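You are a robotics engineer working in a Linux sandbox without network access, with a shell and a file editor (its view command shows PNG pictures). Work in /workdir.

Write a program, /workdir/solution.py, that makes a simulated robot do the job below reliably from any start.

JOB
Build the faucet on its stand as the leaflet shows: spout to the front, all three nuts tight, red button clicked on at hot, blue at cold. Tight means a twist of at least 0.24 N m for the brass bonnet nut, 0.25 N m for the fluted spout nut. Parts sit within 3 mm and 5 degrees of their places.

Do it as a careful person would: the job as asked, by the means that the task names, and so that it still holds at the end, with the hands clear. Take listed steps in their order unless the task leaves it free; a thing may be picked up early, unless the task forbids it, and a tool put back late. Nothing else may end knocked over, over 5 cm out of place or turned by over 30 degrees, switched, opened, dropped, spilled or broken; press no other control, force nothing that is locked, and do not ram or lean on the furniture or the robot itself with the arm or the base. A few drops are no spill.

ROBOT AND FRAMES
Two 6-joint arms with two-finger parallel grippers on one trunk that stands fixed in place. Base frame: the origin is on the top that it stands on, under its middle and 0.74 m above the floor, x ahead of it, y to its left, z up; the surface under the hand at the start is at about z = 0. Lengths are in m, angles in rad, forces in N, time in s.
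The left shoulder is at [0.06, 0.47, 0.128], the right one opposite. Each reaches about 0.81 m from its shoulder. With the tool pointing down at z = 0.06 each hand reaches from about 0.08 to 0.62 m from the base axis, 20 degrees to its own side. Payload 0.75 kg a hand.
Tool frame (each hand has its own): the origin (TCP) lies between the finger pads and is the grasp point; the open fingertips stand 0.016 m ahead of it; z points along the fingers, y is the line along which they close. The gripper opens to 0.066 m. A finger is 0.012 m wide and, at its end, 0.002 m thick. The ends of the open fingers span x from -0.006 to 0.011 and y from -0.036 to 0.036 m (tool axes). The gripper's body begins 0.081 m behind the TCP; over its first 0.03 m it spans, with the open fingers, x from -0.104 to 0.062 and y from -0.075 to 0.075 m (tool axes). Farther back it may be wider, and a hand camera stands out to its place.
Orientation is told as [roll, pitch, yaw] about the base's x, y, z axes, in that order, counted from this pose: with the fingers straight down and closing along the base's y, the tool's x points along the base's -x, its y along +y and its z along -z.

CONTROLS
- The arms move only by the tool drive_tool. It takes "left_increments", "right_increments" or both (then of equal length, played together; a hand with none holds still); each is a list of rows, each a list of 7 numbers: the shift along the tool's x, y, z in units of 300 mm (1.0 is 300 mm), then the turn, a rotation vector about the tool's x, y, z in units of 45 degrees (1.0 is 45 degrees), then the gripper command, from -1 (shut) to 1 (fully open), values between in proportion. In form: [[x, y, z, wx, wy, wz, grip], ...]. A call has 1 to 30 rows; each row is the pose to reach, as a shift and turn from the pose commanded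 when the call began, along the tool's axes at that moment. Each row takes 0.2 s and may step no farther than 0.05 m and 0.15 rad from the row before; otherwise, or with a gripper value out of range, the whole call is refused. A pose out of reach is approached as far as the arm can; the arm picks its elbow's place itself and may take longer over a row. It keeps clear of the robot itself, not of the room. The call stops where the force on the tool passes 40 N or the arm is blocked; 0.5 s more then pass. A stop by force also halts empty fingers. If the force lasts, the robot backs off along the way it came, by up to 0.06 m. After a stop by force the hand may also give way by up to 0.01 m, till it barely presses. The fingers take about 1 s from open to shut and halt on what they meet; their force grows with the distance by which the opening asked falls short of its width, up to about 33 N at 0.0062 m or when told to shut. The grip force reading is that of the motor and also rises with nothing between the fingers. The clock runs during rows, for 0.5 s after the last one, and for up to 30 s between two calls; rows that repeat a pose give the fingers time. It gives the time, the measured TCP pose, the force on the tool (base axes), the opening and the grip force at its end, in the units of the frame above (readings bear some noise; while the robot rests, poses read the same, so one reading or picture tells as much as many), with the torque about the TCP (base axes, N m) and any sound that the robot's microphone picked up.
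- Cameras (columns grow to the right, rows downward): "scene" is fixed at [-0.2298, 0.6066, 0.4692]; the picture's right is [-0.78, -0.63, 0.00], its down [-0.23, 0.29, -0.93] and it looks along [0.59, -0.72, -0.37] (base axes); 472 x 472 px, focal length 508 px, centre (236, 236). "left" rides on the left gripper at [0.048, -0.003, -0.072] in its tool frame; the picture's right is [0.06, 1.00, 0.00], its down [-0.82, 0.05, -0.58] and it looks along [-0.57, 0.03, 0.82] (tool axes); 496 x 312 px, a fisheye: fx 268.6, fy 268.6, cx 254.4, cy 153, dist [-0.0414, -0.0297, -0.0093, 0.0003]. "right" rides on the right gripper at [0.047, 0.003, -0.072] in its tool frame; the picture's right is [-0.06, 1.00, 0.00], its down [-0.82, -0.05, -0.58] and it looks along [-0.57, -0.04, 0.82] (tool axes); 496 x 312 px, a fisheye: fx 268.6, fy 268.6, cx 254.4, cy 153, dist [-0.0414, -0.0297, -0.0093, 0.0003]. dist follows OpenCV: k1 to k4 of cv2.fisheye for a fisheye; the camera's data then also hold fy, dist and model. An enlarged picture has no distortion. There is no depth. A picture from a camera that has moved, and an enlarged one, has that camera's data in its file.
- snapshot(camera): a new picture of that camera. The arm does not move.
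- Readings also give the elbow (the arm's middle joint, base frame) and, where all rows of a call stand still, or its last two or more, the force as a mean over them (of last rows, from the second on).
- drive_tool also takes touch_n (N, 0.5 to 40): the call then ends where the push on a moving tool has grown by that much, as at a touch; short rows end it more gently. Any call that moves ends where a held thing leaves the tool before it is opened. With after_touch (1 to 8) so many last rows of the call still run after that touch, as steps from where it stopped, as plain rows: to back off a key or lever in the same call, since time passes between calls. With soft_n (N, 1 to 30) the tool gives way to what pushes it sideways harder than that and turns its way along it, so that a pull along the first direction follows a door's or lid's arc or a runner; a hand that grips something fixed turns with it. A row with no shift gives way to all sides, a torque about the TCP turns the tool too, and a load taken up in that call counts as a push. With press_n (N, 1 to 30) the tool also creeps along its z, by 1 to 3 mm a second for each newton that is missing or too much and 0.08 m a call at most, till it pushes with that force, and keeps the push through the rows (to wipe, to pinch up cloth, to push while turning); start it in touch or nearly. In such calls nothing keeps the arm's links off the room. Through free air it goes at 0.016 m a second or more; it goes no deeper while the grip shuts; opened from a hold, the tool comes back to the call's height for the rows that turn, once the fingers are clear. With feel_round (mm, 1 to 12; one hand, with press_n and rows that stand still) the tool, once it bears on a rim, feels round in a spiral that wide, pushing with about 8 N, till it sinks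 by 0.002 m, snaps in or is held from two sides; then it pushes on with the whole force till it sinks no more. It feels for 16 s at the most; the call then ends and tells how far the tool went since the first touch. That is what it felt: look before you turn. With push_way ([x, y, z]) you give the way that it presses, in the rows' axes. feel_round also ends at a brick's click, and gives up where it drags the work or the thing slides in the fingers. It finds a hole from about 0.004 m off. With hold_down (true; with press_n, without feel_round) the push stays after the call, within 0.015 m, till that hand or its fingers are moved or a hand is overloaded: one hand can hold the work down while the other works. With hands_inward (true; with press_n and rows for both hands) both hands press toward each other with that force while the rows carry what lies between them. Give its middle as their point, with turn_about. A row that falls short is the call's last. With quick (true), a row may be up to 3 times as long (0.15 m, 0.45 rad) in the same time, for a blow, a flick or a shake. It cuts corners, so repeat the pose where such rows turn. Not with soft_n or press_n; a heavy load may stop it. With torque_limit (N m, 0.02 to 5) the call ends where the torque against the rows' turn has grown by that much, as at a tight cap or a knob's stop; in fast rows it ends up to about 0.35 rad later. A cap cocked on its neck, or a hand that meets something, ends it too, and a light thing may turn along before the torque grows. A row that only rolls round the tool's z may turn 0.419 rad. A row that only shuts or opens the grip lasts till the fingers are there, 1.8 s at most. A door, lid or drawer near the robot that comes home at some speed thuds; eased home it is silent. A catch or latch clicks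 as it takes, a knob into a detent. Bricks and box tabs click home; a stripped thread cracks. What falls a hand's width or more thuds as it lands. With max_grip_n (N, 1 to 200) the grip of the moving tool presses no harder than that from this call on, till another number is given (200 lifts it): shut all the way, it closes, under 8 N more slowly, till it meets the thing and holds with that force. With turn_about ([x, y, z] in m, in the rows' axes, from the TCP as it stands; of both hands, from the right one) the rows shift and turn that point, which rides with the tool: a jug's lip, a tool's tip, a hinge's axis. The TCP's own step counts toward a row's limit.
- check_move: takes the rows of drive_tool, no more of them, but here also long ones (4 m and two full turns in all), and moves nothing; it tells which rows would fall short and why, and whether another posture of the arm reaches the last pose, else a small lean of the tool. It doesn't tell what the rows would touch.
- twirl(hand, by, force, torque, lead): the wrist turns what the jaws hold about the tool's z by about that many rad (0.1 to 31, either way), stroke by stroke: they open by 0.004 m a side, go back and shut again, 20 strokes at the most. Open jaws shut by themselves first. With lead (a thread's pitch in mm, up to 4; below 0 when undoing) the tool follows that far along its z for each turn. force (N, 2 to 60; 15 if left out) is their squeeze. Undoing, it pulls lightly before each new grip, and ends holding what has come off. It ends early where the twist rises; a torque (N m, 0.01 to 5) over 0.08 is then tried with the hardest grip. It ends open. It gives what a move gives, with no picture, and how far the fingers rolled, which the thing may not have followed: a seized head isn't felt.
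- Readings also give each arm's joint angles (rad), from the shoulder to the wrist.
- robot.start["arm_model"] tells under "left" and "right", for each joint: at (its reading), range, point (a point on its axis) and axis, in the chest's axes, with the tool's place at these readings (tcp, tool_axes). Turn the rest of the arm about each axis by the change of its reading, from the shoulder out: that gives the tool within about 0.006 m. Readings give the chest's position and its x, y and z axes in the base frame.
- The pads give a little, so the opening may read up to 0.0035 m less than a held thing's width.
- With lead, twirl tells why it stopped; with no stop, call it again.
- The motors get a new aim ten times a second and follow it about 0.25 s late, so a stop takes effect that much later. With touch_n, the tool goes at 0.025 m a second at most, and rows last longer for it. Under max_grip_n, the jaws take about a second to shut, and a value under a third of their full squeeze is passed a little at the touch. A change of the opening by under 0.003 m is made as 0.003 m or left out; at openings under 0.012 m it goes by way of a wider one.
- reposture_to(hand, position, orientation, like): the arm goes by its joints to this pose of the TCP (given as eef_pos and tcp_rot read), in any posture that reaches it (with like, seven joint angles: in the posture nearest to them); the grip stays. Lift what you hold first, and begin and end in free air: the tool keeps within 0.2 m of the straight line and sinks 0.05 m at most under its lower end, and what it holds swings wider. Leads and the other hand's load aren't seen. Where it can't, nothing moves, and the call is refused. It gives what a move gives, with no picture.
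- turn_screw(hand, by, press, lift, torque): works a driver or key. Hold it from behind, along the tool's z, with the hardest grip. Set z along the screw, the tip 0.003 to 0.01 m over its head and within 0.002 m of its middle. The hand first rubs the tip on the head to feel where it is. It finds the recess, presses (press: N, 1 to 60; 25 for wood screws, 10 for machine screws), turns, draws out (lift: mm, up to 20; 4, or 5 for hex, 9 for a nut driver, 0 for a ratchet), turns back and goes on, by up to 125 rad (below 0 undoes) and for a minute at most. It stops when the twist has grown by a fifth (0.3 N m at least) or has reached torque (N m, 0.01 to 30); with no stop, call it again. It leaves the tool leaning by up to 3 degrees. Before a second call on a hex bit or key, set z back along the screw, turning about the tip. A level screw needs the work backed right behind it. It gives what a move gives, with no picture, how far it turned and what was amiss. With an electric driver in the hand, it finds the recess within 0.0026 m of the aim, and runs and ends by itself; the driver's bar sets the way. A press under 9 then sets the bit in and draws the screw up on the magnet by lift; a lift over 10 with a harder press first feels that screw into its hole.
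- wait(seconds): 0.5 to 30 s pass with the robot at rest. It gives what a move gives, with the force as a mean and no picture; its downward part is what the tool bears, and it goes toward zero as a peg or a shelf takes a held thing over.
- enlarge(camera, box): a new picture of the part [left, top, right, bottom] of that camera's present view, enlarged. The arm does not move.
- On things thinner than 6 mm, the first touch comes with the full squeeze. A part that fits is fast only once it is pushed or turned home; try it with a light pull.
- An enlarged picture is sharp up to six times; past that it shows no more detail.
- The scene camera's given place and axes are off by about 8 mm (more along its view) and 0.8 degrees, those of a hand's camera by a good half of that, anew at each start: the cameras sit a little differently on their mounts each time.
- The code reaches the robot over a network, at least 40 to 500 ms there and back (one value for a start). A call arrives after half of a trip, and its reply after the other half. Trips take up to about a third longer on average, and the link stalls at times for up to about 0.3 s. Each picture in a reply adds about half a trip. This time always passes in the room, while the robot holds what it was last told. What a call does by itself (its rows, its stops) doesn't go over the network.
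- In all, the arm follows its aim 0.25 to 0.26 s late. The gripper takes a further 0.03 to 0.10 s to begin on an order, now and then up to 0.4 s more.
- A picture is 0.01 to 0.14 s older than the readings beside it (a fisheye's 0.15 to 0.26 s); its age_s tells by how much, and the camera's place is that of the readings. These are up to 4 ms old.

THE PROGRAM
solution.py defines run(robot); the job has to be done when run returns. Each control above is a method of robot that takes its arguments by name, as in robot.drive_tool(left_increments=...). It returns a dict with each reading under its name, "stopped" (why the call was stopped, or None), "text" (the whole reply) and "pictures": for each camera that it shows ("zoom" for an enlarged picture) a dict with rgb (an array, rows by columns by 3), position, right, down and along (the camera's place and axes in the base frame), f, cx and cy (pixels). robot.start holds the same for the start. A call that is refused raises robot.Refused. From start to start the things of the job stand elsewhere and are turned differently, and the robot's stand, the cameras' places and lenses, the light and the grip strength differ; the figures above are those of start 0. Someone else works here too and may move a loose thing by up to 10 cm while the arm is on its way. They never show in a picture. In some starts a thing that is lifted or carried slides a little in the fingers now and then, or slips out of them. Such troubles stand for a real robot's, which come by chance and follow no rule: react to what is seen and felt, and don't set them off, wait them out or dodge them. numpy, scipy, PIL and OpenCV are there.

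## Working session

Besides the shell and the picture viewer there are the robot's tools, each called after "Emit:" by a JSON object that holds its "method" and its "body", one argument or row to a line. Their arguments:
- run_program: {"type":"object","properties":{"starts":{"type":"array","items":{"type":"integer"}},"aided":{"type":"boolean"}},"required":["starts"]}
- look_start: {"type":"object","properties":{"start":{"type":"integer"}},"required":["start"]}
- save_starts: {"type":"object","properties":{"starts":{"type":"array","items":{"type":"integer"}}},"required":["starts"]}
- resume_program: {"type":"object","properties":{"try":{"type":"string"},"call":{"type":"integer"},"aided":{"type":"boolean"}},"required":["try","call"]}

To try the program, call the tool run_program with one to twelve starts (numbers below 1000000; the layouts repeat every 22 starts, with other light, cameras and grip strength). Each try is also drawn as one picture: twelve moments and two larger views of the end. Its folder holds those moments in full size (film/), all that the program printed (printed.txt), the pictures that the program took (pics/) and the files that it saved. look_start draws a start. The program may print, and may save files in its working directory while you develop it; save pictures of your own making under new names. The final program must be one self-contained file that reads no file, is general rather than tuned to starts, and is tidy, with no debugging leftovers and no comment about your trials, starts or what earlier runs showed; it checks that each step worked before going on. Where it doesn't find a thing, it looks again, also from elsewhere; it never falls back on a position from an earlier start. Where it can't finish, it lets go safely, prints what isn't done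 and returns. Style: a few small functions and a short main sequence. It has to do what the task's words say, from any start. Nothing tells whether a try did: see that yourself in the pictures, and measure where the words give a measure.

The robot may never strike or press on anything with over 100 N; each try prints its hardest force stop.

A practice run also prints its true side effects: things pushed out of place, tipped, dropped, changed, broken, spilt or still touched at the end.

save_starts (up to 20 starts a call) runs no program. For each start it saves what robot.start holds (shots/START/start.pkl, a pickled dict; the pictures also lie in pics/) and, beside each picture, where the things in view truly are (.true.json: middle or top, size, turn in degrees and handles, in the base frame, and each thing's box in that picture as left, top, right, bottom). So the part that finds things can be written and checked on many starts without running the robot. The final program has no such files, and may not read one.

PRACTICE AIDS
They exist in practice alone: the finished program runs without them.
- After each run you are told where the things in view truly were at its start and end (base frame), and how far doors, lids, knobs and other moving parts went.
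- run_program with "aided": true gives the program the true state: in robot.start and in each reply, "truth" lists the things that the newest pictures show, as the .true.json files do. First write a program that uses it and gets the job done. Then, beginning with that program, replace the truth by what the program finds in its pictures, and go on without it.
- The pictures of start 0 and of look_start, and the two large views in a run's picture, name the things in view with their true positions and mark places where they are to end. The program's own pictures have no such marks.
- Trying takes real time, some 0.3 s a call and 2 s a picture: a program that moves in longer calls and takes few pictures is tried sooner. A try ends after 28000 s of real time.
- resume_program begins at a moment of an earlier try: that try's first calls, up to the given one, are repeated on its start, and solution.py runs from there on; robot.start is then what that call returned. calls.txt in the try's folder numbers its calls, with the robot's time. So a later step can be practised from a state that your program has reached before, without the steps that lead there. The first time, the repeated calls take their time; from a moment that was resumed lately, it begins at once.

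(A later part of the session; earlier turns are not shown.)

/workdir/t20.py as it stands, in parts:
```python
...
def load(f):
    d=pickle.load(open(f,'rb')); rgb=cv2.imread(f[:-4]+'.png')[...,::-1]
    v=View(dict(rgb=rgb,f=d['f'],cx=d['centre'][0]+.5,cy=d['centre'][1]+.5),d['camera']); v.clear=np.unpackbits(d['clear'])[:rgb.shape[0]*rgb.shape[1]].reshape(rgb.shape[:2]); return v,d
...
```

```bash
cd /workdir; tail -22 runs/065_start110/dev.log | cut -c1-260 | head -14; echo; grep -B12 -A3 "something keeps" runs/065_start110/dev.log | cut -c1-260; tail -12 runs/065_start110/trace.log | cut -c1-220
```

```text
   sink 4 95.4/3 95.9/-6 98.3/-7 95.5/0 98.1/-6 [77.3 79.5]
   #611 drive_tool: left hand out of reach, approached as far as the arm can: row 8 (row 8: joint 6 at its end (1 is at the shoulder); short by 0.026 m and 0.122 rad) | stopped in row 9 (left hand): the force on the tool passed its limit at 41 N (the readings 
  CRASH ^^^^^^^^^^^^^^^^^^^^^^^^^^^^^^^^
  File "solution.py", line 748, in move
    if not self.follow(self.path(goals, pace), press):
           ~~~~~~~~~~~^^^^^^^^^^^^^^^^^^^^^^^^^^^^^^^
  File "solution.py", line 728, in follow
    done = self.send([(self.order + orders[0]) / 2, *orders, orders[-1]], **options)
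  File "solution.py", line 686, in send
    self.note(self.robot.drive_tool(**{self.side + '_increments': rows}, **options))
              ~~~~~~~~~~~~~~~~~~~~~^^^^^^^^^^^^^^^^^^^^^^^^^^^^^^^^^^^^^^^^^^^^^^^^
  File "solution.py", line 2015, in call
    return f(**kw)
  File "solution.py", line 1907, in call

   pre bonnet nut k043 (-162.7 179.3 18.5 y-119 t90.0) moved [ 1.7  0.7 -0.   1. ] c 0.17 TRUE d[ 0.  -0.7 -2.5] z-8 y241 t90 slide [ 0.6 -0.1]
   settle 1.1/-0.5
   #564 drive_tool: left hand out of reach, approached as far as the arm can: row 3 (row 3: the arm would meet the robot's body; short by 0.003 m and 0.0 rad)
   #565 drive_tool: left hand out of reach, approached as far as the arm can: row 5 (row 5: the arm would meet the robot's body; short by 0.004 m and 0.0 rad)
   #566 drive_tool: left hand out of reach, approached as far as the arm can: row 6 (row 6: the arm would meet the robot's body; short by 0.004 m and 0.0 rad)
   #567 drive_tool: left hand out of reach, approached as far as the arm can: row 6 (row 6: the arm would meet the robot's body; short by 0.006 m and 0.0 rad)
   #568 drive_tool: left hand out of reach, approached as far as the arm can: row 6 (row 6: the arm would meet the robot's body; short by 0.005 m and 0.0 rad)
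   #569 drive_tool: left hand out of reach, approached as far as the arm can: row 6 (row 6: the arm would meet the robot's body; short by 0.006 m and 0.0 rad)
   #570 drive_tool: left hand out of reach, approached as far as the arm can: row 6 (row 6: the arm would meet the robot's body; short by 0.006 m and 0.0 rad)
   #571 drive_tool: left hand out of reach, approached as far as the arm can: row 6 (row 6: the arm would meet the robot's body; short by 0.005 m and 0.0 rad)
   settle 1.0/27.3 1.1/26.7 1.6/26.8 1.9/26.8 2.0/26.9 2.3/26.0 2.8/25.9 4.2/25.5
   reach [ 4.2  0.4 25.5  0.1  0.1  0.4] [ 0.8 -4.6  5.2]
  TROUBLE something keeps the fingers from the bonnet nut
   #579 drive_tool: left hand out of reach, approached as far as the arm can: row 1 (row 1: the arm is stretched; short by 0.01 m and 0.017 rad)
   #580 drive_tool: left hand out of reach, approached as far as the arm can: row 1 (row 1: the arm is stretched; short by 0.028 m and 0.035 rad)
   #581 drive_tool: left hand out of reach, approached as far as the arm can: row 1 (row 1: the arm is stretched; short by 0.035 m and 0.035 rad)
#602 l rows 23 (67.9 144.4 182.9 h-27 l24) F [ 4. -8.  2.] w 14.0/14.0 lag [   87. -1857.  2810.   489. -2500. -2796.] bias [   40. -1440.  3457.   112. -1924. -1927.] dq [   2.  -15.   37. -114.  142.   83.]
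#603 l rows 25 (63.7 151.7 189.3 h-11 l25) F [  7. -10.   3.] w 14.0/14.0 lag [   70. -1982.  2739.   679. -2786. -3401.] bias [   23. -1610.  3772.   301. -2208. -2221.] dq [  0. -45.  71.  -1.   2. 311.]
#604 l rows 28 (63.8 157.9 182.5 h12 l28) F [ 12. -20.   6.] w 14.0/14.0 lag [   44. -2129.  2662.   894. -3074. -4200.] bias [    5. -1775.  4082.   492. -2509. -2609.] dq [  3. -20.  77. -25. -13. 445.]
#605 l rows 30 (74.6 176.1 193.5 h52 l34) F [ 3. -4. -2.] w 14.0/14.0 lag [   22. -2221.  2585.  1218. -3375. -4851.] bias [  -16. -1948.  4382.   695. -2820. -3135.] dq [   1.  -41.   77. -121.   -4.  652.]
#606 l rows 23 (74.2 176.4 196.4 h51 l34) F [  8. -14.   3.] w 14.0/14.0 lag [   -6. -2422.  5049.  1483. -3627. -6127.] bias [  -47. -2121.  4679.   961. -3152. -3866.] dq [-0. -2. -9.  1.  6. -9.]
#607 l rows 2 (74.4 176.6 196.9 h51 l34) F [-4.  5. -6.] w 14.0/14.0 lag [   -6. -2411.  5042.  1485. -3617. -6119.] bias [  -47. -2121.  4679.   961. -3152. -3866.] dq [-0.  0. -2. -2.  1. -8.]
#608 l rows 2 (75.3 177.8 199.3 h51 l34) F [-3.  7. -7.] w 14.0/14.0 lag [   -5. -2402.  5053.  1493. -3623. -6110.] bias [  -47. -2121.  4679.   961. -3152. -3866.] dq [ -1.   2. -10.  -8.   7.  -9.]
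#609 l rows 2 (75.6 178.8 196.5 h50 l35) F [  6. -10.   0.] w 14.0/14.0 lag [   -4. -2385.  5024.  1492. -3605. -6109.] bias [  -47. -2121.  4679.   961. -3152. -3866.] dq [-1. -5. 21.  1. -9. -1.]
#610 l rows 2 (77.3 179.2 199.1 h50 l34) F [-3.  3. -6.] w 14.0/14.0 lag [   -2. -2387.  5047.  1497. -3615. -6092.] bias [  -47. -2121.  4679.   961. -3152. -3866.] dq [ -2.  -0.  -9.  -5.  -0. -17.]
#611 l rows 28 (24.0 57.8 75.4 h109 l19) F [  7. -19.   8.] w 13.6/14.0 lag [ -189. -2325.  2602.   710. -2786. -5129.] bias [  -47. -2121.  4679.   961. -3152. -3866.] dq [ 142.  180.   -8.  251. -366. 1263.]
#612 l rows 1 (26.9 58.5 76.4 h109 l19) F [  9. -20.   8.] w 21.3/21.6 lag [ 3.  1. -0.  7.  3. -2.] bias [  -47. -2121.  4679.   961. -3152. -3866.] dq [-3. -1.  0. -7. -3.  2.]
#613 l rows 2 (26.9 58.5 76.4 h109 l19) F [  8. -17.   8.] w 21.3/21.6 lag [ 3.  1. -0.  7.  3. -2.] bias [  -47. -2121.  4679.   961. -3152. -3866.] dq [-0. -0.  0.  0. -0.  0.]
```

```bash
cd /workdir; grep -B9 -A10 "something keeps" runs/065_start94/dev.log | cut -c1-240; n=$(grep -A3 "something keeps" runs/065_start94/dev.log | grep -o '#[0-9]*' | head -1 | tr -d '#'); echo $n; awk -v n=$n '{k=substr($1,2)+0} k>=n-8 && k<=n+6' runs/065_start94/trace.log | cut -c1-220
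```

```text
   #1322 drive_tool: left hand out of reach, approached as far as the arm can: row 10 (row 10: the arm would meet the robot's body; short by 0.004 m and 0.0 rad)
   #1323 drive_tool: left hand out of reach, approached as far as the arm can: row 10 (row 10: the arm would meet the robot's body; short by 0.004 m and 0.0 rad)
   #1324 drive_tool: left hand out of reach, approached as far as the arm can: row 10 (row 10: the arm would meet the robot's body; short by 0.003 m and 0.0 rad)
   #1325 drive_tool: left hand out of reach, approached as far as the arm can: row 10 (row 10: the arm would meet the robot's body; short by 0.003 m and 0.0 rad)
   #1326 drive_tool: left hand out of reach, approached as far as the arm can: row 10 (row 10: the arm would meet the robot's body; short by 0.005 m and 0.0 rad)
   #1327 drive_tool: left hand out of reach, approached as far as the arm can: row 10 (row 10: the arm would meet the robot's body; short by 0.005 m and 0.0 rad)
   #1328 drive_tool: left hand out of reach, approached as far as the arm can: row 10 (row 10: the arm would meet the robot's body; short by 0.006 m and 0.017 rad)
   settle 4.8/59.5 4.8/58.9 5.1/58.0 4.9/56.1 4.8/53.9 3.9/52.0 4.7/51.1 4.5/50.5
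   reach [-0.8 -4.4 50.5  0.8  0.8  1.4] [ 2.1 -9.  -2.1]
  TROUBLE something keeps the fingers from the dome
   #1332 drive_tool: stopped in row 9 (left hand): the force on the tool passed its limit at 48 N (the readings are from after the stop); the commanded pose is now the measured one
  TROUBLE the left hand was stopped: stopped in row 9 (left hand): the force on the tool passed its limit at 48 N (the readings are from after the stop); the commanded pose is now the measured one
   #1335 drive_tool: stopped in row 3 (left hand): the force on the tool passed its limit at 50 N (the readings are from after the stop); the commanded pose is now the measured one
  TROUBLE the left hand was stopped: stopped in row 3 (left hand): the force on the tool passed its limit at 50 N (the readings are from after the stop); the commanded pose is now the measured one
   #1338 drive_tool: stopped in row 2 (left hand): the force on the tool passed its limit at 53 N (the readings are from after the stop); the commanded pose is now the measured one
  TROUBLE the left hand was stopped: stopped in row 2 (left hand): the force on the tool passed its limit at 53 N (the readings are from after the stop); the commanded pose is now the measured one
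   #1341 drive_tool: stopped in row 3 (left hand): the force on the tool passed its limit at 52 N (the readings are from after the stop); the commanded pose is now the measured one
  TROUBLE the left hand was stopped: stopped in row 3 (left hand): the force on the tool passed its limit at 52 N (the readings are from after the stop); the commanded pose is now the measured one
   #1344 drive_tool: stopped in row 3 (left hand): the force on the tool passed its limit at 51 N (the readings are from after the stop); the commanded pose is now the measured one
  TROUBLE the left hand was stopped: stopped in row 3 (left hand): the force on the tool passed its limit at 51 N (the readings are from after the stop); the commanded pose is now the measured one
1332
#1324 l rows 17 (-120.4 429.5 87.1 h-107 l45) F [ 2. -4.  3.] w 65.9/64.0 lag [  31.  645.  295.  -57. -891.  331.] bias [  18.  494.  218.  -36. -670.  249.] dq [-1.  9.  1.  1. -4.  3.]
#1325 l rows 17 (-120.5 429.5 84.9 h-107 l45) F [ 2. -6.  2.] w 65.9/64.0 lag [  33.  715.  324.  -66. -993.  370.] bias [  22.  576.  248.  -45. -776.  287.] dq [ 1. 11.  1. -0. -3. -0.]
#1326 l rows 16 (-121.5 430.4 83.0 h-107 l46) F [ 2. -8. -1.] w 65.9/64.0 lag [   38.   783.   352.   -80. -1096.   408.] bias [  25.  652.  278.  -55. -880.  326.] dq [-1.  8.  2.  5. -2.  1.]
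#1327 l rows 16 (-121.7 429.6 82.1 h-107 l46) F [  4. -10.  -3.] w 65.9/64.0 lag [   42.   849.   383.   -93. -1197.   446.] bias [  30.  723.  307.  -65. -984.  365.] dq [ 0.  5. -2.  2. -2.  1.]
#1328 l rows 15 (-122.2 429.8 81.6 h-107 l46) F [ 2. -9. -2.] w 65.9/64.0 lag [   46.   918.   411.  -106. -1296.   480.] bias [   34.   791.   337.   -77. -1086.   404.] dq [ 1. -1.  2.  2. -3.  4.]
#1329 l rows 1 (-122.1 430.1 81.6 h-107 l46) F [ 2. -8. -2.] w 65.9/66.0 lag [   46.   919.   410.  -106. -1296.   481.] bias [   38.   861.   367.   -89. -1187.   441.] dq [-1. -1.  1. -0. -0. -0.]
#1330 l rows 2 (-122.2 430.3 81.6 h-107 l46) F [ 2. -7. -2.] w 65.9/66.0 lag [   46.   920.   410.  -106. -1296.   481.] bias [   38.   861.   367.   -89. -1187.   441.] dq [ 0. -1.  1.  0. -0.  0.]
#1331 l rows 9 (-105.8 382.7 90.3 h-108 l43) F [-2. 10. -1.] w 65.9/66.0 lag [   21.   689.   472.   -57. -1099.   430.] bias [   38.   861.   367.   -89. -1187.   441.] dq [  17.   74. -160.  -35.   25.  -31.]
#1332 l rows 30 (-91.8 294.3 23.5 h-90 l35) F [-1. -4.  3.] w 40.0/39.6 lag [-184.  872. -576.  254. -982. 1170.] bias [   38.   861.   367.   -89. -1187.   441.] dq [   1.  288. -227.   33. -195.  283.]
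#1333 l rows 1 (-92.0 294.5 23.5 h-90 l35) F [ 1.  0. -0.] w 48.0/48.0 lag [ 1.  0. -0. -2. -0.  1.] bias [   38.   861.   367.   -89. -1187.   441.] dq [-1. -0.  0.  2.  0. -1.]
#1334 l rows 2 (-92.1 294.7 23.5 h-90 l36) F [-0. -1. -0.] w 48.0/48.0 lag [-0. -0. -0. -1. -2.  1.] bias [   38.   861.   367.   -89. -1187.   441.] dq [ 1.  1. -0. -1.  1. -0.]
#1335 l rows 16 (-92.5 294.0 21.8 h-87 l36) F [-3.  5.  0.] w 48.0/48.0 lag [   24.   767.   319.   -62. -1085.   348.] bias [   38.   861.   367.   -89. -1187.   441.] dq [ 14.  -1.  11. -20. -15.  60.]
#1336 l rows 1 (-92.5 293.9 21.9 h-87 l36) F [-0. -1.  0.] w 56.0/56.0 lag [ 1. -0.  1. -2. -1.  1.] bias [   38.   861.   367.   -89. -1187.   441.] dq [-1.  0. -1.  2.  1. -1.]
#1337 l rows 2 (-92.5 293.9 21.8 h-87 l36) F [ 1. -2.  0.] w 56.0/56.0 lag [ 1. -0.  1. -2. -1.  1.] bias [   38.   861.   367.   -89. -1187.   441.] dq [-0.  0.  0. -0. -0.  0.]
#1338 l rows 16 (-92.2 292.2 21.0 h-89 l35) F [-1. -2.  5.] w 56.0/56.0 lag [   31.   767.   326.   -70. -1088.   423.] bias [   38.   861.   367.   -89. -1187.   441.] dq [  7.  -2.   4. -11. -12. -17.]
```

```bash
cd /workdir; sed -n '/== STEP 17/,$p' runs/065_start108/dev.log | grep -v "found [a-z ]*[a-z] 0.* *XX" | cut -c1-200 | head -50
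```

```text
== STEP 17 blue button y=-102 call 1679 t=3374 00:54:24 cpu 380 rss 413
  plan blue button left 8.3 (93.9 200.0 31.0 h-0 l0) -> (-133.1 105.0 19.0 h-0 l0)
  TROUBLE a place is out of reach
   #1683 drive_tool: left hand out of reach, approached as far as the arm can: row 3 (row 3: joint 6 at its end (1 is at the shoulder); short by 0.007 m and 0.07 rad)
   #1684 drive_tool: left hand out of reach, approached as far as the arm can: row 1 (row 1: joint 6 at its end (1 is at the shoulder); short by 0.01 m and 0.087 rad)
   #1687 drive_tool: left hand out of reach, approached as far as the arm can: row 10 (row 10: joint 6 at its end (1 is at the shoulder); short by 0.003 m and 0.087 rad)
   #1690 drive_tool: left hand out of reach, approached as far as the arm can: row 1 (row 1: joint 6 at its end (1 is at the shoulder); short by 0.003 m and 0.14 rad)
   #1693 drive_tool: left hand out of reach, approached as far as the arm can: row 4 (row 4: joint 6 at its end (1 is at the shoulder); short by 0.011 m and 0.14 rad)
   #1696 drive_tool: left hand out of reach, approached as far as the arm can: row 5 (row 5: joint 6 at its end (1 is at the shoulder); short by 0.018 m and 0.087 rad)
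   #1697 drive_tool: left hand out of reach, approached as far as the arm can: row 4 (row 4: joint 6 at its end (1 is at the shoulder); short by 0.006 m and 0.017 rad)
   #1699 drive_tool: left hand out of reach, approached as far as the arm can: row 1 (row 1: joint 6 at its end (1 is at the shoulder); short by 0.001 m and 0.122 rad)
   #1700 drive_tool: left hand out of reach, approached as far as the arm can: row 7 (row 7: joint 6 at its end (1 is at the shoulder); short by 0.004 m and 0.017 rad)
   #1702 drive_tool: left hand out of reach, approached as far as the arm can: row 1 (row 1: joint 6 at its end (1 is at the shoulder); short by 0.042 m and 0.122 rad)
   #1703 drive_tool: left hand out of reach, approached as far as the arm can: row 6 (row 6: joint 6 at its end (1 is at the shoulder); short by 0.003 m and 0.035 rad)
   found red button 0.64 (94.0 266.0 12.0 y0 t0.0) 
   found blue button 0.72 (94.0 200.0 12.0 y0 t0.0) 
   found blue button 0.28 (-42.0 -108.0 42.5 y0 t0.0) SPARE
   found dome 0.38 (6.0 262.0 12.0 y0 t0.0) 
   found handle 0.43 (40.0 298.0 12.0 y0 t0.0) 
  plan blue button left 7.6 (95.6 199.1 31.0 h-30 l0) -> (-133.1 105.0 19.0 h-0 l0)
   #1722 drive_tool: left hand out of reach, approached as far as the arm can: row 22 (row 22: joint 6 at its end (1 is at the shoulder); short by 0.01 m and 0.017 rad)
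   pre blue button k259 (94.0 200.0 12.0 y0 t0.0) moved [0. 0. 0. 0.] c 0.00 TRUE none slide [ 0.6 -0.2]
  TROUBLE the blue button is not where it was
   #1729 drive_tool: left hand out of reach, approached as far as the arm can: row 28 (row 28: joint 6 at its end (1 is at the shoulder); short by 0.003 m and 0.017 rad)
   #1730 drive_tool: left hand out of reach, approached as far as the arm can: row 2 (row 2: joint 6 at its end (1 is at the shoulder); short by 0.003 m and 0.017 rad)
   #1747 drive_tool: left hand out of reach, approached as far as the arm can: row 4 (row 4: joint 6 at its end (1 is at the shoulder); short by 0.003 m and 0.017 rad)
  TROUBLE a place is out of reach
  TROUBLE a place is out of reach
  TROUBLE a place is out of reach
  TROUBLE a place is out of reach
  TROUBLE a place is out of reach
  TROUBLE a place is out of reach
  TROUBLE a place is out of reach
  CRASH Traceback (most recent call last):
  File "solution.py", line 2031, in run
    do_step(bench, step); done.append(step)
    ~~~~~~~^^^^^^^^^^^^^
  File "solution.py", line 1833, in do_step
    raise Trouble(f'the {step.kind.name} could not be fitted')
<run_path>.Trouble: the blue button could not be fitted

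== END 00:57:17
```

```bash
cd /workdir; for r in 060 061 064 065; do for d in runs/${r}_start*; do awk -v d=${d#runs/} '/^== STEP/{s=$3} /out of reach, appr/{m=$0; sub(/.*\(row [0-9]*: /,"",m); sub(/;.*/,"",m); c[s" "substr(m,1,28)]++} END{for(k in c) printf "%s step %s x%d\n", d,k,c[k]}' $d/dev.log; done; done | sort | head -60; python3 - <<'E'
import pickle,glob,numpy as np
np.set_printoptions(precision=0,suppress=True,linewidth=200)
for r in ('060','061','064','065'):
  for d in sorted(glob.glob('runs/%s_start*'%r)):
    f=open(d+'/raw.pkl','rb'); B=[]
    while 1:
        try: B.append(pickle.load(f)['bias'])
        except Exception: break
    B=np.array(B)*1000; print(d[5:],abs(B).max(0), end=' | ')
  print()
E
```

```text
065_start108 step 15 the arm is stretched x2
065_start108 step 17 joint 6 at its end (1 is at  x15
065_start110 step 6 joint 5 at its end (1 is at  x7
065_start110 step 6 joint 6 at its end (1 is at  x1
065_start110 step 6 the arm is stretched x14
065_start110 step 6 the arm would meet the robot x8
065_start94 step 13 the arm would meet the robot x17
065_start94 step 6 the arm would meet the robot x4
060_start58 [ 7. 27. 12. 13. 11.  8.] | 060_start59 [18. 28. 12. 13. 11. 14.] | 060_start60 [ 9. 22. 16. 12. 14. 11.] | 060_start61 [ 8. 22. 10. 13. 11. 10.] | 060_start62 [12. 18. 19.  8. 11. 13.] | 060_start63 [12. 21. 22. 11.  9. 11.] | 060_start64 [ 9. 23. 17.  9. 11.  7.] | 060_start65 [28. 97. 34. 44. 43. 25.] | 060_start66 [11. 26. 17. 10. 14. 17.] | 060_start67 [16. 22. 14. 12. 10. 12.] | 060_start68 [ 5. 25. 23. 10. 11. 10.] | 060_start69 [15. 18. 13.  7.  9. 13.] | 
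061_start70 [ 5. 14. 20.  6. 14.  7.] | 061_start71 [11. 19. 22.  6. 13. 11.] | 061_start72 [ 6.  8.  7.  9.  8. 13.] | 061_start73 [ 5.  9. 14. 10.  9.  7.] | 061_start74 [ 6. 11. 13.  6.  7.  7.] | 061_start75 [ 5. 20. 13.  9. 11.  7.] | 061_start76 [ 5.  8. 10. 14.  6.  9.] | 061_start77 [ 7.  7. 13.  8.  9. 13.] | 061_start78 [ 8. 15. 11. 10. 10. 11.] | 061_start79 [ 5. 17. 17. 11.  9.  8.] | 061_start80 [ 8. 14. 18.  8. 11.  9.] | 061_start81 [ 7. 18. 12.  7.  7. 11.] | 
064_start82 [ 3. 15. 12.  6.  8.  7.] | 064_start83 [ 4. 11.  9.  5.  6.  6.] | 064_start84 [ 6.  7. 10.  4.  4.  7.] | 064_start85 [ 7. 15. 10.  8.  7. 12.] | 064_start86 [ 4. 23. 18.  7. 11.  9.] | 064_start87 [ 4. 15. 14.  9. 10.  6.] | 064_start88 [ 6. 16. 10.  4.  7.  9.] | 064_start89 [ 6.  9.  9.  9. 12.  9.] | 064_start90 [ 4.  9. 14.  6. 10.  7.] | 064_start91 [11. 10. 14.  7.  8. 10.] | 064_start92 [ 4. 12. 12.  8. 10.  6.] | 064_start93 [14. 13. 11.  8. 13. 17.] | 
065_start108 [  287.   700.  1872.  1489.  1146. 15192.] | 065_start109 [ 7. 10. 25.  8. 17.  8.] | 065_start110 [  48. 2121. 4679.  961. 3152. 3866.] | 065_start111 [ 7.  8. 13.  6. 11.  9.] | 065_start112 [ 6. 21. 10. 20.  8. 16.] | 065_start113 [12. 16. 14.  6.  8. 12.] | 065_start94 [  38.  861.  367.   89. 1187.  441.] | 065_start95 [ 3. 19. 24. 14. 12. 16.] | 065_start96 [151. 351. 605.  10. 258. 155.] | 065_start97 [ 4. 19. 13. 22.  7. 24.] | 065_start98 [ 9. 22. 19. 21. 13. 15.] | 065_start99 [ 8. 14.  9.  7.  8.  6.] | 
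```

```bash
cd /workdir; awk '{k=substr($1,2)+0} k>=1670 && k<=1700' runs/065_start108/trace.log | cut -c1-200; grep " l " runs/065_start108/trace.log | awk '{k=substr($1,2)+0} k>=1180 && k<1670' | sed 's/.*\(#[0-9]*\).*\((.*)\).*bias\(.*\)dq.*/\1 \2 \3/' | awk 'NR%8==0' | head -30
```

```text
#1670 r rows 2 (1.4 -100.6 118.3 h45 l0) F [1. 3. 6.] w 23.1/0.0 lag [-3. -4.  4. -1. -4. -4.] bias [-3. -1. -2. -1. -1. -2.] dq [  0.   7.  10.  -0. -12.   0.]
#1671 r rows 2 (1.5 -100.5 115.6 h45 l0) F [ 4.  4. 13.] w 23.1/0.0 lag [-3. -3.  5. -1. -9. -5.] bias [-3. -1. -2. -1. -1. -2.] dq [  0.   0.   9.  -0. -13.   0.]
#1672 r rows 2 (1.5 -100.5 115.5 h45 l0) F [ 3.  5. 16.] w 23.1/0.0 lag [ -3.   0.   9.  -1. -14.  -5.] bias [-3. -1. -2. -1. -1. -2.] dq [ 0. -1.  2. -0. -3.  0.]
#1673 r rows 3 (1.3 -100.5 115.7 h45 l0) F [ 2.  2. -1.] w 23.1/0.0 lag [ -3. -23.  -8.  -1.  -1.  -3.] bias [-3. -1. -2. -1. -1. -2.] dq [ 0. -1.  0. -0.  0.  0.]
#1674 r rows 1 (1.7 -100.2 115.7 h45 l0) F [6. 6. 2.] w 35.1/35.0 lag [ -3. -24.  -8.  -1.   1.  -3.] bias [-3. -1. -2. -1. -1. -2.] dq [-0.  0. -0. -0. -2. -0.]
#1675 r rows 2 (1.6 -100.2 115.7 h45 l0) F [5. 4. 1.] w 35.1/35.0 lag [ -4. -23.  -9.   0.   2.  -2.] bias [-3. -1. -2. -1. -1. -2.] dq [ 1. -1.  1. -1. -2. -1.]
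#1676 r rows 7 (1.2 -100.4 136.8 h45 l0) F [-0. -0. -8.] w 35.1/35.0 lag [ -3. -44. -14.  -2.  -1.  -2.] bias [-3. -1. -2. -1. -1. -2.] dq [ -0. -16. -49.   1.  69.  -0.]
#1677 r rows 11 (-22.0 -123.3 197.2 h42 l0) F [2. 3. 6.] w 65.9/66.0 lag [-3.  1. -8.  3.  2. -1.] bias [-3. -1. -2. -1. -1. -2.] dq [  -4. -142.   -2.   -0.  137.   49.]
#1680 r rows 20 (-51.0 -391.4 263.1 h29 l0) F [11. -1.  6.] w 65.9/66.0 lag [ -2. -26.   5.   1.  -7.  -2.] bias [-2.  1. -4. -0.  2. -3.] dq [-716. -438.  277.   -5.  157. -492.]
#1681 l rows 1 (30.7 160.9 260.1 h160 l19) F [-0. -0.  0.] w 65.5/66.0 lag [-185. -942. 1349. -376. -362. 2623.] bias [ -15. -264.  465. -178. -160.  823.] dq [-2.  1. -9. -0.  5.  7.]
#1682 l rows 2 (30.7 161.0 260.1 h160 l19) F [ 1.  0. -0.] w 65.5/66.0 lag [-185. -939. 1342. -375. -360. 2624.] bias [ -15. -264.  465. -178. -160.  823.] dq [-0. -3.  6. -0. -3. -1.]
#1683 l rows 24 (8.9 187.6 254.9 h140 l17) F [ 18. -15.  11.] w 65.5/66.0 lag [ -14. -262.  267. -134.  -63. 1245.] bias [ -15. -264.  465. -178. -160.  823.] dq [  -1. -267.  502.  -59. -176. -457.]
#1684 l rows 30 (8.7 187.7 254.1 h139 l17) F [ 9. -8.  3.] w 65.5/66.0 lag [  88. -238.  488. -380. -201. 3381.] bias [ -15. -264.  465. -178. -160.  823.] dq [ 0. -3.  8.  0. -5. -5.]
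#1685 l rows 20 (8.7 181.9 251.5 h-148 l22) F [10. -7.  9.] w 65.5/66.0 lag [ 165. -375.  740. -593. -396. 3428.] bias [ -15. -264.  465. -178. -160.  823.] dq [ -24.   84. -116.  102.   81. 1315.]
#1687 l rows 30 (8.8 196.2 257.6 h141 l13) F [ 15. -13.   8.] w 65.5/66.0 lag [ 138. -342.  816. -535. -625. 4259.] bias [  66. -289.  587. -373. -265. 1623.] dq [   37.  -136.   179.  -173.  -116. -1
#1688 l rows 2 (7.7 195.2 258.0 h140 l13) F [ 9. -7.  4.] w 65.5/66.0 lag [ 135. -341.  823. -535. -631. 4258.] bias [  66. -289.  587. -373. -265. 1623.] dq [ 3. -2.  2.  0. -2.  0.]
#1690 l rows 30 (6.3 193.7 258.1 h140 l13) F [-3.  2. -7.] w 65.5/66.0 lag [  14. -456. 1028. -534. -560. 4163.] bias [  55. -276.  680. -339. -387. 2386.] dq [ 4.  0.  0. -2. -1. -2.]
#1691 l rows 10 (-4.4 175.2 254.6 h160 l14) F [-10.  11.  -5.] w 65.5/66.0 lag [ -33. -491. 1151. -588. -624. 4166.] bias [  55. -276.  680. -339. -387. 2386.] dq [ 39.  16. -12.  11. -19. 388.]
#1693 l rows 30 (14.0 191.6 247.2 h141 l13) F [-6.  3. -8.] w 65.5/66.0 lag [ -85. -655. 1356. -600. -671. 4316.] bias [  48. -315.  843. -454. -477. 2938.] dq [ -46.    5.   15.  -11.   -2. -386.]
#1694 l rows 18 (-29.8 131.4 228.8 h172 l18) F [-12.  13.  -7.] w 65.5/66.0 lag [-336. -719. 1533. -765. -669. 4202.] bias [  48. -315.  843. -454. -477. 2938.] dq [ 119.   14.   56.   73. -123.  680.
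#1696 l rows 30 (32.7 208.1 222.3 h145 l14) F [ 4. -4. -3.] w 65.5/66.0 lag [ -24. -519. 1166. -805. -635. 6112.] bias [ -38. -416. 1060. -603. -540. 3351.] dq [-177.  -32.   61.  -56.   28. -682.]
#1697 l rows 15 (31.0 216.5 218.8 h145 l13) F [ 14. -11.   6.] w 65.5/66.0 lag [ -95. -505. 1214. -886. -705. 6117.] bias [ -38. -416. 1060. -603. -540. 3351.] dq [  0. -21.  41. -29.  -7.  -5.]
#1699 l rows 30 (30.8 216.3 219.1 h145 l13) F [13. -8.  4.] w 65.5/66.0 lag [ -28. -617. 1343. -766. -712. 6117.] bias [ -63. -464. 1177. -665. -668. 4446.] dq [0. 0. 0. 0. 0. 0.]
#1700 l rows 29 (14.0 213.7 217.3 h144 l11) F [ 16. -12.   6.] w 65.5/66.0 lag [ -25. -676. 1564. -857. -820. 6112.] bias [ -63. -464. 1177. -665. -668. 4446.] dq [ 40. -45.  73. -34. -29.   5.]
#1263 (26.5 211.0 38.9 h15 l8)  [ 1.  1.  4. -3. -7.  3.] 
#1272 (-0.0 101.3 146.0 h-30 l8)  [-1.  1.  6. -2. -9.  2.] 
#1281 (0.2 101.4 116.6 h-30 l8)  [-1. -1.  5. -2. -9.  3.] 
#1292 (20.2 380.0 190.5 h-90 l0)  [ 1.  3. -1. -0. -1.  5.] 
#1336 (-51.4 321.0 189.5 h-90 l0)  [ 0.  1.  2.  1. -5.  2.] 
#1350 (-1.4 101.3 149.8 h-30 l8)  [ 0.  4. -0. -2. -3.  4.] 
#1359 (-0.8 101.8 108.2 h-30 l8)  [-1.  3. -4. -1. -0.  0.] 
#1372 (-21.1 269.7 189.8 h17 l0)  [ 1.  0.  6.  0. -6.  2.] 
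#1416 (-91.1 209.0 189.0 h17 l0)  [ 1.  3.  3. -1. -6.  4.] 
#1429 (-1.1 101.5 147.0 h-30 l8)  [-0.  4.  1. -0. -5.  2.] 
#1437 (0.3 102.0 105.4 h-30 l8)  [-0.  2.  0. -0. -4.  2.] 
#1451 (-120.1 241.4 190.3 h-0 l0)  [ 0.  1.  2. -1. -4.  3.] 
#1495 (-190.2 179.8 189.6 h-0 l0)  [ 1.  2.  3. -2. -4.  4.] 
#1511 (-49.1 392.4 261.9 h-29 l0)  [ 2.  1.  3. -3. -2.  5.] 
#1538 (0.2 100.9 137.4 h-30 l8)  [ 2.  3. -6. -4.  2.  4.] 
#1546 (-0.7 101.9 105.7 h-30 l7)  [ 2.  3. -6. -4.  2.  4.] 
#1560 (-120.9 240.6 191.7 h-0 l0)  [ 0.  2. -1. -1. -1.  3.] 
#1604 (-190.4 179.8 188.5 h-0 l0)  [ 1.  4. -1. -3. -3.  4.] 
#1616 (-0.1 101.1 146.2 h-30 l8)  [-1.  3. -4.  0.  0.  4.] 
#1624 (0.4 101.8 121.7 h-30 l8)  [-1.  2. -7. -0.  1.  2.] 
#1633 (30.6 170.8 191.7 h-69 l11)  [ 1.  1. -4. -2. -1.  1.] 
```

```bash
cd /workdir; grep -n "plan bonnet\|meet the robot" runs/065_start110/dev.log runs/065_start94/dev.log | cut -c1-190 | head -14; grep "plan dome" runs/065_start94/dev.log; awk '{k=substr($1,2)+0} k>=562 && k<=566' runs/065_start110/trace.log | cut -c1-120;  n=$(grep -m1 "meet the robot" runs/065_start94/dev.log | grep -o '#[0-9]*' | tr -d '#'); awk -v n=$n '{k=substr($1,2)+0} k>=n-1 && k<=n+8' runs/065_start94/trace.log | cut -c1-170; grep -B8 -A3 "passed its limit at 40" runs/065_start94/dev.log | cut -c1-200 | head -30
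```

```text
runs/065_start110/dev.log:112:  plan bonnet nut right 3.2 (-36.1 -316.0 34.0 h-0 l0) -> (0.9 -100.0 92.0 h60 l0)
runs/065_start110/dev.log:137:  plan bonnet nut left 0.9 (-36.1 326.3 34.0 h10 l0) -> (1.0 100.0 92.0 h-60 l0)
runs/065_start110/dev.log:164:  plan bonnet nut left 56.0 (-19.0 199.6 31.2 h-174 l30) -> (-166.5 177.4 26.4 h-120 l59)
runs/065_start110/dev.log:172:  plan bonnet nut left 16.7 (-175.7 159.1 25.6 h-120 l45) -> (-135.0 112.1 22.5 h-90 l45)
runs/065_start110/dev.log:175:   #564 drive_tool: left hand out of reach, approached as far as the arm can: row 3 (row 3: the arm would meet the robot's body; short by 0.003 m and 0.0 rad)
runs/065_start110/dev.log:176:   #565 drive_tool: left hand out of reach, approached as far as the arm can: row 5 (row 5: the arm would meet the robot's body; short by 0.004 m and 0.0 rad)
runs/065_start110/dev.log:177:   #566 drive_tool: left hand out of reach, approached as far as the arm can: row 6 (row 6: the arm would meet the robot's body; short by 0.004 m and 0.0 rad)
runs/065_start110/dev.log:178:   #567 drive_tool: left hand out of reach, approached as far as the arm can: row 6 (row 6: the arm would meet the robot's body; short by 0.006 m and 0.0 rad)
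runs/065_start110/dev.log:179:   #568 drive_tool: left hand out of reach, approached as far as the arm can: row 6 (row 6: the arm would meet the robot's body; short by 0.005 m and 0.0 rad)
runs/065_start110/dev.log:180:   #569 drive_tool: left hand out of reach, approached as far as the arm can: row 6 (row 6: the arm would meet the robot's body; short by 0.006 m and 0.0 rad)
runs/065_start110/dev.log:181:   #570 drive_tool: left hand out of reach, approached as far as the arm can: row 6 (row 6: the arm would meet the robot's body; short by 0.006 m and 0.0 rad)
runs/065_start110/dev.log:182:   #571 drive_tool: left hand out of reach, approached as far as the arm can: row 6 (row 6: the arm would meet the robot's body; short by 0.005 m and 0.0 rad)
runs/065_start94/dev.log:110:  plan bonnet nut right 3.1 (-36.1 -314.0 34.0 h-0 l0) -> (1.3 -100.3 92.0 h45 l0)
runs/065_start94/dev.log:138:  plan bonnet nut left 5.0 (-36.1 314.0 34.0 h-0 l0) -> (-135.0 13.1 22.0 h-90 l0)
  plan dome right 2.2 (26.5 -213.8 38.0 h-75 l0) -> (1.3 -100.3 82.0 h45 l0)
  plan dome right 0.5 (19.6 -280.9 38.0 h-30 l0) -> (1.3 -100.3 82.0 h45 l0)
  plan dome left 3.1 (31.3 208.7 38.0 h-45 l0) -> (0.9 100.0 82.0 h-60 l0)
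  plan dome left 20.6 (-121.0 432.8 31.0 h-107 l45) -> (-135.0 141.9 26.7 h-90 l44)
#562 l rows 2 (-175.9 159.5 62.6 h-120 l45) F [-1.  2.  2.] w 47.9/48.0 lag [  4. -11.   3.   1.   1.  -1.] bias [ 1. -4
#563 l rows 4 (-172.8 160.3 56.0 h-119 l45) F [ 0. -0.  3.] w 47.9/48.0 lag [  1. -11.   7.   2.  -4.   7.] bias [ 1. -4
#564 l rows 10 (-172.7 159.7 52.9 h-119 l45) F [-1. -0.  7.] w 47.9/48.0 lag [  8.  31.  29.   8. -66.  32.] bias [ 2. -
#565 l rows 9 (-172.6 160.0 52.3 h-119 l45) F [-1. -4.  7.] w 47.9/48.0 lag [  9.  54.  35.   9. -93.  43.] bias [  3.  
#566 l rows 9 (-172.1 159.8 52.4 h-119 l45) F [-0. -1.  6.] w 47.9/48.0 lag [  13.   74.   45.   10. -124.   54.] bias [
#602 l rows 2 (-141.7 71.4 30.2 h-149 l44) F [ 2. 15.  3.] w 36.2/0.0 lag [ 10.   9. -13. -16.   7.   1.] bias [ 2.  7. -5. -5.  3.  1.] dq [-3.  6.  4. -2.  1.  1.]
#603 l rows 2 (-141.6 71.4 29.9 h-149 l44) F [ 2. 14.  4.] w 36.2/0.0 lag [ 12.  15. -14. -16.   2.   5.] bias [  3.   9. -10.  -5.   6.   1.] dq [-1.  2. -2.  1.  2. -1.
#604 l rows 2 (-141.5 71.3 29.7 h-149 l44) F [ 3. 13.  4.] w 36.2/0.0 lag [ 13.  25. -14. -10.  -2.   5.] bias [  5.  11. -15.  -4.   9.   1.] dq [ 0.  2. -2. -1.  1.  0.
#605 l rows 2 (-141.4 71.1 29.5 h-149 l44) F [ 2. 12.  3.] w 36.2/0.0 lag [ 14.  36. -14.  -5.  -5.   6.] bias [  6.  14. -19.  -4.  11.   1.] dq [-0.  1. -1. -0.  0. -0.
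#606 l rows 2 (-141.4 71.1 29.5 h-149 l44) F [ 3. 11.  2.] w 36.2/0.0 lag [ 16.  47. -15.   0.  -8.   6.] bias [  8.  15. -22.  -3.  13.   1.] dq [-0.  0. -0. -0.  0. -0.
#607 l rows 3 (-142.4 70.7 38.0 h-149 l45) F [ -1. -13.  -5.] w 36.2/0.0 lag [  6.  -3. -14.   5. -12.   9.] bias [  9.  17. -26.  -3.  15.   1.] dq [  4.  -3. -18.  -8. 
#608 l rows 1 (-142.8 70.0 39.3 h-149 l45) F [  0. -16.  -4.] w 48.3/48.0 lag [  5.  -2. -11.   5. -13.  10.] bias [  9.  17. -26.  -3.  15.   1.] dq [ 1. -1. -3.  0.  1.
#609 l rows 2 (-142.9 70.0 39.5 h-149 l45) F [  0. -16.  -3.] w 48.3/48.0 lag [  5.   1. -14.   4.  -9.   9.] bias [  9.  17. -26.  -3.  15.   1.] dq [ 0. -3.  4.  1. -3.
#610 l rows 7 (-145.0 67.6 76.8 h-148 l45) F [ 1.  3. -6.] w 48.3/48.0 lag [  2.  -4. -20.   7.  -4.   5.] bias [  9.  17. -26.  -3.  15.   1.] dq [  7. -48. -38. -17.  5
#611 l rows 30 (-133.2 72.8 122.2 h-60 l1) F [ 1. -4.  4.] w 65.9/66.0 lag [  2.  32.  12.   2. -29.   7.] bias [  9.  17. -26.  -3.  15.   1.] dq [-272. -362.  284.  647
   shut [ 0.1 -0.2 -1. ] w 23.0 f 28.2
   held gasket k022 (-2.3 101.7 128.3 y0 t0.2) moved [-0.3  0.6 -0.   0. ] c 0.28 TRUE d[ 0.3 -0.7 -0.6] z127 y0 t0 slide [ 0.1 -0.6]
   settle 0.2/-1.3
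   sink 4 1.6/4~0.2 -0.6/12~0.4 -0.7/13~0.5 -1.3/13~0.8 [ 0.5 -0.7]
   sink 4 34.0/6 33.9/14 [ 0.5 -0.7]
   wiggle 1.2 [ 0.3 -0.6 33.7]
   sink 32 33.8/2 33.7/10 .. 3.9/17 1.3/18 -1.0/17 -3.3/17 [0.3 0.1]
   settle 0.4/-1.3
   #290 drive_tool: stopped in row 2 (left hand): the force on the tool passed its limit at 40 N (the readings are from after the stop); the commanded pose is now the measured one
   sink 32 43.5/4 38.5/4 .. 1.2/15 -0.0/15 -0.1/27 -0.2/32 [ 0.7 -0.8]
   proud 0.0
== STEP 4 gasket y=-102 call 292 t=542 23:33:19 cpu 35 rss 238
--
   stroke (0.5 103.1 87.7 h180 l1) w 31.0 Mz 0.08 [-2.6  2.2  4.5]
   stroke (0.1 103.2 86.1 h179 l0) w 31.0 Mz 0.10 [ 1.1 -3.4 10.5]
   #710 drive_tool: stopped in row 30 (left hand): the torque grew by the amount asked; the commanded pose is now the measured one
    creep (1.0 103.6 86.8 h180 l0) lag 0.53 Mz 0.34 w 31.4
    creep (0.9 103.5 86.8 h177 l0) lag 0.63 Mz 0.49 w 31.4
== STEP 7 diverter y=0 call 716 t=1446 00:07:39 cpu 87 rss 260
  plan diverter right 0.0 (97.6 -249.0 52.0 h30 l0) -> (0.9 1.6 137.0 h60 l0)
   restate [ 0.1 -3.  -9.1  0.1 -0.3 -0.1] [ 1.1 -3.1  4.2] True
   #719 drive_tool: stopped in row 11 (left hand): the force on the tool passed its limit at 40 N (the readings are from after the stop); the commanded pose is now the measured one
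  TROUBLE the left hand was stopped: stopped in row 11 (left hand): the force on the tool passed its limit at 40 N (the readings are from after the stop); the commanded pose is now the measured one
   restate [ 0.4 -3.6 -9.1 -0.  -0.1 -0.1] [ 2.6 -3.   4.9] True
   locate 1 0.85 [ 3.3 -0.4  0.3  0.2  0.  -0.6]
   locate 1 0.82 [-0.1 -2.8  0.3  0.1 -0.  -0.1]
```

View /workdir/start0/pics/000_scene.png

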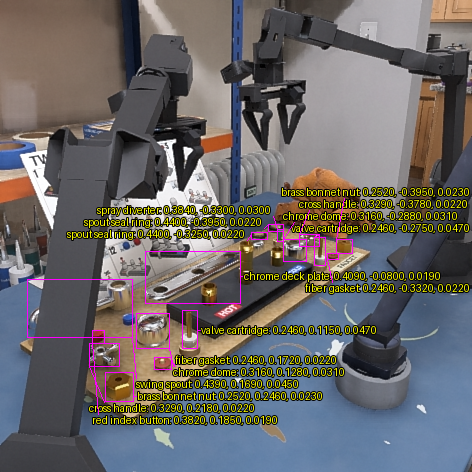

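```bash
cd /workdir; awk '{k=substr($1,2)+0} k>=712 && k<=725' runs/065_start94/trace.log | cut -c1-200; echo; grep -B14 -A12 "fingers missed" runs/065_start95/dev.log | cut -c1-200; for s in 95 96 110 112 113; do grep -B2 "passed its limit" runs/065_start$s/dev.log | cut -c1-130; done
```

```text
#712 l rows 2 (0.9 103.5 86.8 h177 l0) F [-9. 18. 14.] w 31.4/0.0 lag [  6.  39.   4.  -1. -14. -45.] bias [  9.  34.  16.  -7. -27.   7.] dq [  0.  -1.   2.   0.  -2. -45.]
#713 l rows 3 (0.9 103.3 86.6 h177 l1) F [ 3.  0. 12.] w 31.4/0.0 lag [  4.  12.   4.   5. -20.  -2.] bias [  9.  34.  16.  -7. -27.   7.] dq [  5.  -3.   6. -12.  -8.  10.]
#714 l rows 1 (1.0 99.9 86.3 h178 l1) F [ 1. -1.  3.] w 46.1/46.0 lag [  2.  12.   3.   2.  -3. -10.] bias [  9.  34.  16.  -7. -27.   7.] dq [  2.   0.   1.   3. -16.   8.]
#715 l rows 2 (0.8 100.0 85.9 h178 l1) F [ 2. -2.  3.] w 46.1/46.0 lag [  2.  12.   3.   2.  -3. -11.] bias [  9.  34.  16.  -7. -27.   7.] dq [ 0.  0.  1. -1. -0.  1.]
#716 l rows 7 (-0.1 96.8 96.9 h178 l2) F [-1.  3. -7.] w 46.1/46.0 lag [  1. -24.  -3.   2.  -2. -13.] bias [  9.  34.  16.  -7. -27.   7.] dq [  8.  -1. -36.  -9.  35.  20.]
#717 l rows 5 (0.0 93.2 135.0 h179 l2) F [-1.  2. -8.] w 46.1/46.0 lag [  4. -26.  -9.  -4.   4.  -9.] bias [  9.  34.  16.  -7. -27.   7.] dq [   4.   -6. -117.   -3.  123.   11.]
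#719 l rows 30 (-11.1 125.8 131.9 h-161 l2) F [-6. 13. -4.] w 46.1/46.0 lag [-152. -474.  407.    2.   86. 1110.] bias [  9.  34.  16.  -7. -27.   7.] dq [ -12. -134.  230.    6. -105.  351.]
#720 l rows 1 (-11.6 124.7 132.0 h-161 l2) F [-2.  3.  0.] w 54.1/54.1 lag [-1. -3.  6. -3. -3. 10.] bias [  9.  34.  16.  -7. -27.   7.] dq [  1.   3.  -6.   3.   3. -10.]
#721 l rows 2 (-11.6 124.7 131.9 h-161 l2) F [-2.  3.  1.] w 54.1/54.1 lag [-1. -3.  5. -3. -3. 10.] bias [  9.  34.  16.  -7. -27.   7.] dq [ 0.  0.  0.  0. -0. -0.]
#722 l rows 9 (-11.8 119.6 157.2 h-162 l3) F [-4.  8. -6.] w 54.1/54.1 lag [  1. -19.   4.   0.  -4.   5.] bias [  9.  34.  16.  -7. -27.   7.] dq [  8.  -2. -81.  -7.  73.  -2.]
#723 l rows 4 (-11.7 114.8 177.0 h-162 l4) F [-6. 10. -6.] w 65.9/66.0 lag [  3. -13.   1.  -3.  -2.   6.] bias [  9.  34.  16.  -7. -27.   7.] dq [  6.   1. -66.  -3.  49.  -3.]
#725 l rows 30 (-0.6 164.1 181.9 h-0 l1) F [  7. -13.   1.] w 65.9/66.0 lag [ -5. -43.   4.   0.   1.   6.] bias [  9.  34.  16.  -7. -27.   7.] dq [ -86.  -79.  105.   18.   61. 2740.]

   stroke (-1.8 -0.6 130.6 h-26 l0) w 37.0 Mz 0.05 [-1.5 -1.7 -0.5]
   #1288 drive_tool: stopped in row 30 (right hand): the torque grew by the amount asked; the commanded pose is now the measured one
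    creep (-0.7 -2.2 133.3 h95 l0) lag 0.25 Mz 0.06 w 37.0
    creep (-0.8 -2.3 133.2 h92 l0) lag 0.17 Mz 0.06 w 37.0
    creep (-0.9 -2.3 133.2 h89 l0) lag 0.19 Mz 0.04 w 37.0
    creep (-1.0 -2.3 133.2 h86 l0) lag 0.15 Mz 0.03 w 37.0
    creep (-1.1 -2.2 133.2 h83 l0) lag 0.16 Mz 0.04 w 37.0
    creep (-1.1 -2.4 133.1 h80 l0) lag 0.14 Mz 0.09 w 37.0
    creep (-1.1 -2.4 133.1 h77 l0) lag 0.19 Mz 0.10 w 37.0
    creep (-1.2 -2.3 133.2 h74 l0) lag 0.22 Mz 0.10 w 37.0
    creep (-1.3 -2.4 133.1 h71 l0) lag 0.16 Mz 0.08 w 37.0
    creep (-1.4 -2.4 133.1 h68 l0) lag 0.19 Mz 0.13 w 37.0
    creep (-1.5 -2.3 133.1 h65 l0) lag 0.18 Mz 0.09 w 37.0
    creep (-1.5 -2.3 133.1 h62 l0) lag 0.22 Mz 0.05 w 37.0
  TROUBLE the fingers missed the spout nut
   restate [-0.3  0.3  0.1  0.1  0.1 -0.1] [-1.5 -1.2 -3. ] True
   settle 0.9/4.0 0.3/-0.7
   sink 4 25.6/5 21.3/6 .. 4.6/5 2.2/5 0.6/13 0.6/14 [ 0.1 -0.6]
   proud -5.7
   settle 0.4/0.7
   #1337 drive_tool: stopped in row 26 (right hand): the torque grew by the amount asked; the commanded pose is now the measured one
    creep (-0.4 -0.2 129.8 h80 l1) lag 0.50 Mz 0.22 w 37.0
    creep (-0.4 -0.3 129.7 h77 l1) lag 0.52 Mz 0.30 w 37.0
    creep (-0.3 -0.4 129.7 h75 l1) lag 0.59 Mz 0.37 w 37.0
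    creep (-0.4 -0.6 129.7 h72 l1) lag 0.70 Mz 0.43 w 37.0
    creep (-0.5 -0.6 129.6 h69 l1) lag 0.71 Mz 0.53 w 37.3
   restate [ 0.1  0.   0.2 -0.   0.  -0. ] [-0.1  0.6 -0.5] True
   sink 32 10.7/13 10.4/14 .. 4.2/20 3.4/21 -1.1/25 -6.2/24 [-1.3  0.4]
   settle 1.3/0.9 1.0/-2.3 0.5/-0.7
   #303 drive_tool: stopped in row 2 (left hand): the force on the tool passed its limit at 40 N (the readings are from after the 
--
   sink 4 1.6/10 1.3/11 [-0.6 -0. ]
   settle 0.8/0.7 0.9/-0.1 1.0/-0.1 0.4/0.1
   #1603 drive_tool: heard: snap | stopped in row 2 (left hand): the force on the tool passed its limit at 40 N (the readings are 
   sink 32 9.6/13 9.2/13 .. 5.9/15 1.1/18 -1.8/18 -3.8/20 [-0.  -0.1]
   settle 0.7/-1.6
   #219 drive_tool: stopped in row 2 (left hand): the force on the tool passed its limit at 40 N (the readings are from after the 
--
   sink 32 33.0/13 33.0/15 .. 6.7/20 2.4/21 -1.0/20 -4.9/19 [-0.1  0.1]
   settle 1.0/-2.8 0.7/-0.7
   #288 drive_tool: stopped in row 2 (left hand): the force on the tool passed its limit at 40 N (the readings are from after the 
   #608 drive_tool: left hand out of reach, approached as far as the arm can: row 2 (row 2: joint 5 at its end (1 is at the should
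   sink 4 95.4/3 95.9/-6 98.3/-7 95.5/0 98.1/-6 [77.3 79.5]
   #611 drive_tool: left hand out of reach, approached as far as the arm can: row 8 (row 8: joint 6 at its end (1 is at the should
   sink 32 32.9/7 32.8/13 .. 10.0/18 3.7/18 -0.3/18 -5.2/18 [-1.1 -0.1]
   settle 0.1/-1.1
   #282 drive_tool: stopped in row 2 (left hand): the force on the tool passed its limit at 40 N (the readings are from after the 
   sink 32 11.4/5 10.3/11 8.7/11 8.6/15 2.0/13 -0.6/18 -2.8/19 [-0.1  0.5]
   settle 0.8/-3.1
   #276 drive_tool: stopped in row 2 (left hand): the force on the tool passed its limit at 40 N (the readings are from after the 
--
   sink 32 20.0/10 17.2/10 .. 7.9/8 7.1/10 -1.3/7 -6.1/16 [0.3 0. ]
   settle 0.3/1.0 0.3/0.1
   #346 drive_tool: stopped in row 2 (left hand): the force on the tool passed its limit at 40 N (the readings are from after the 
```

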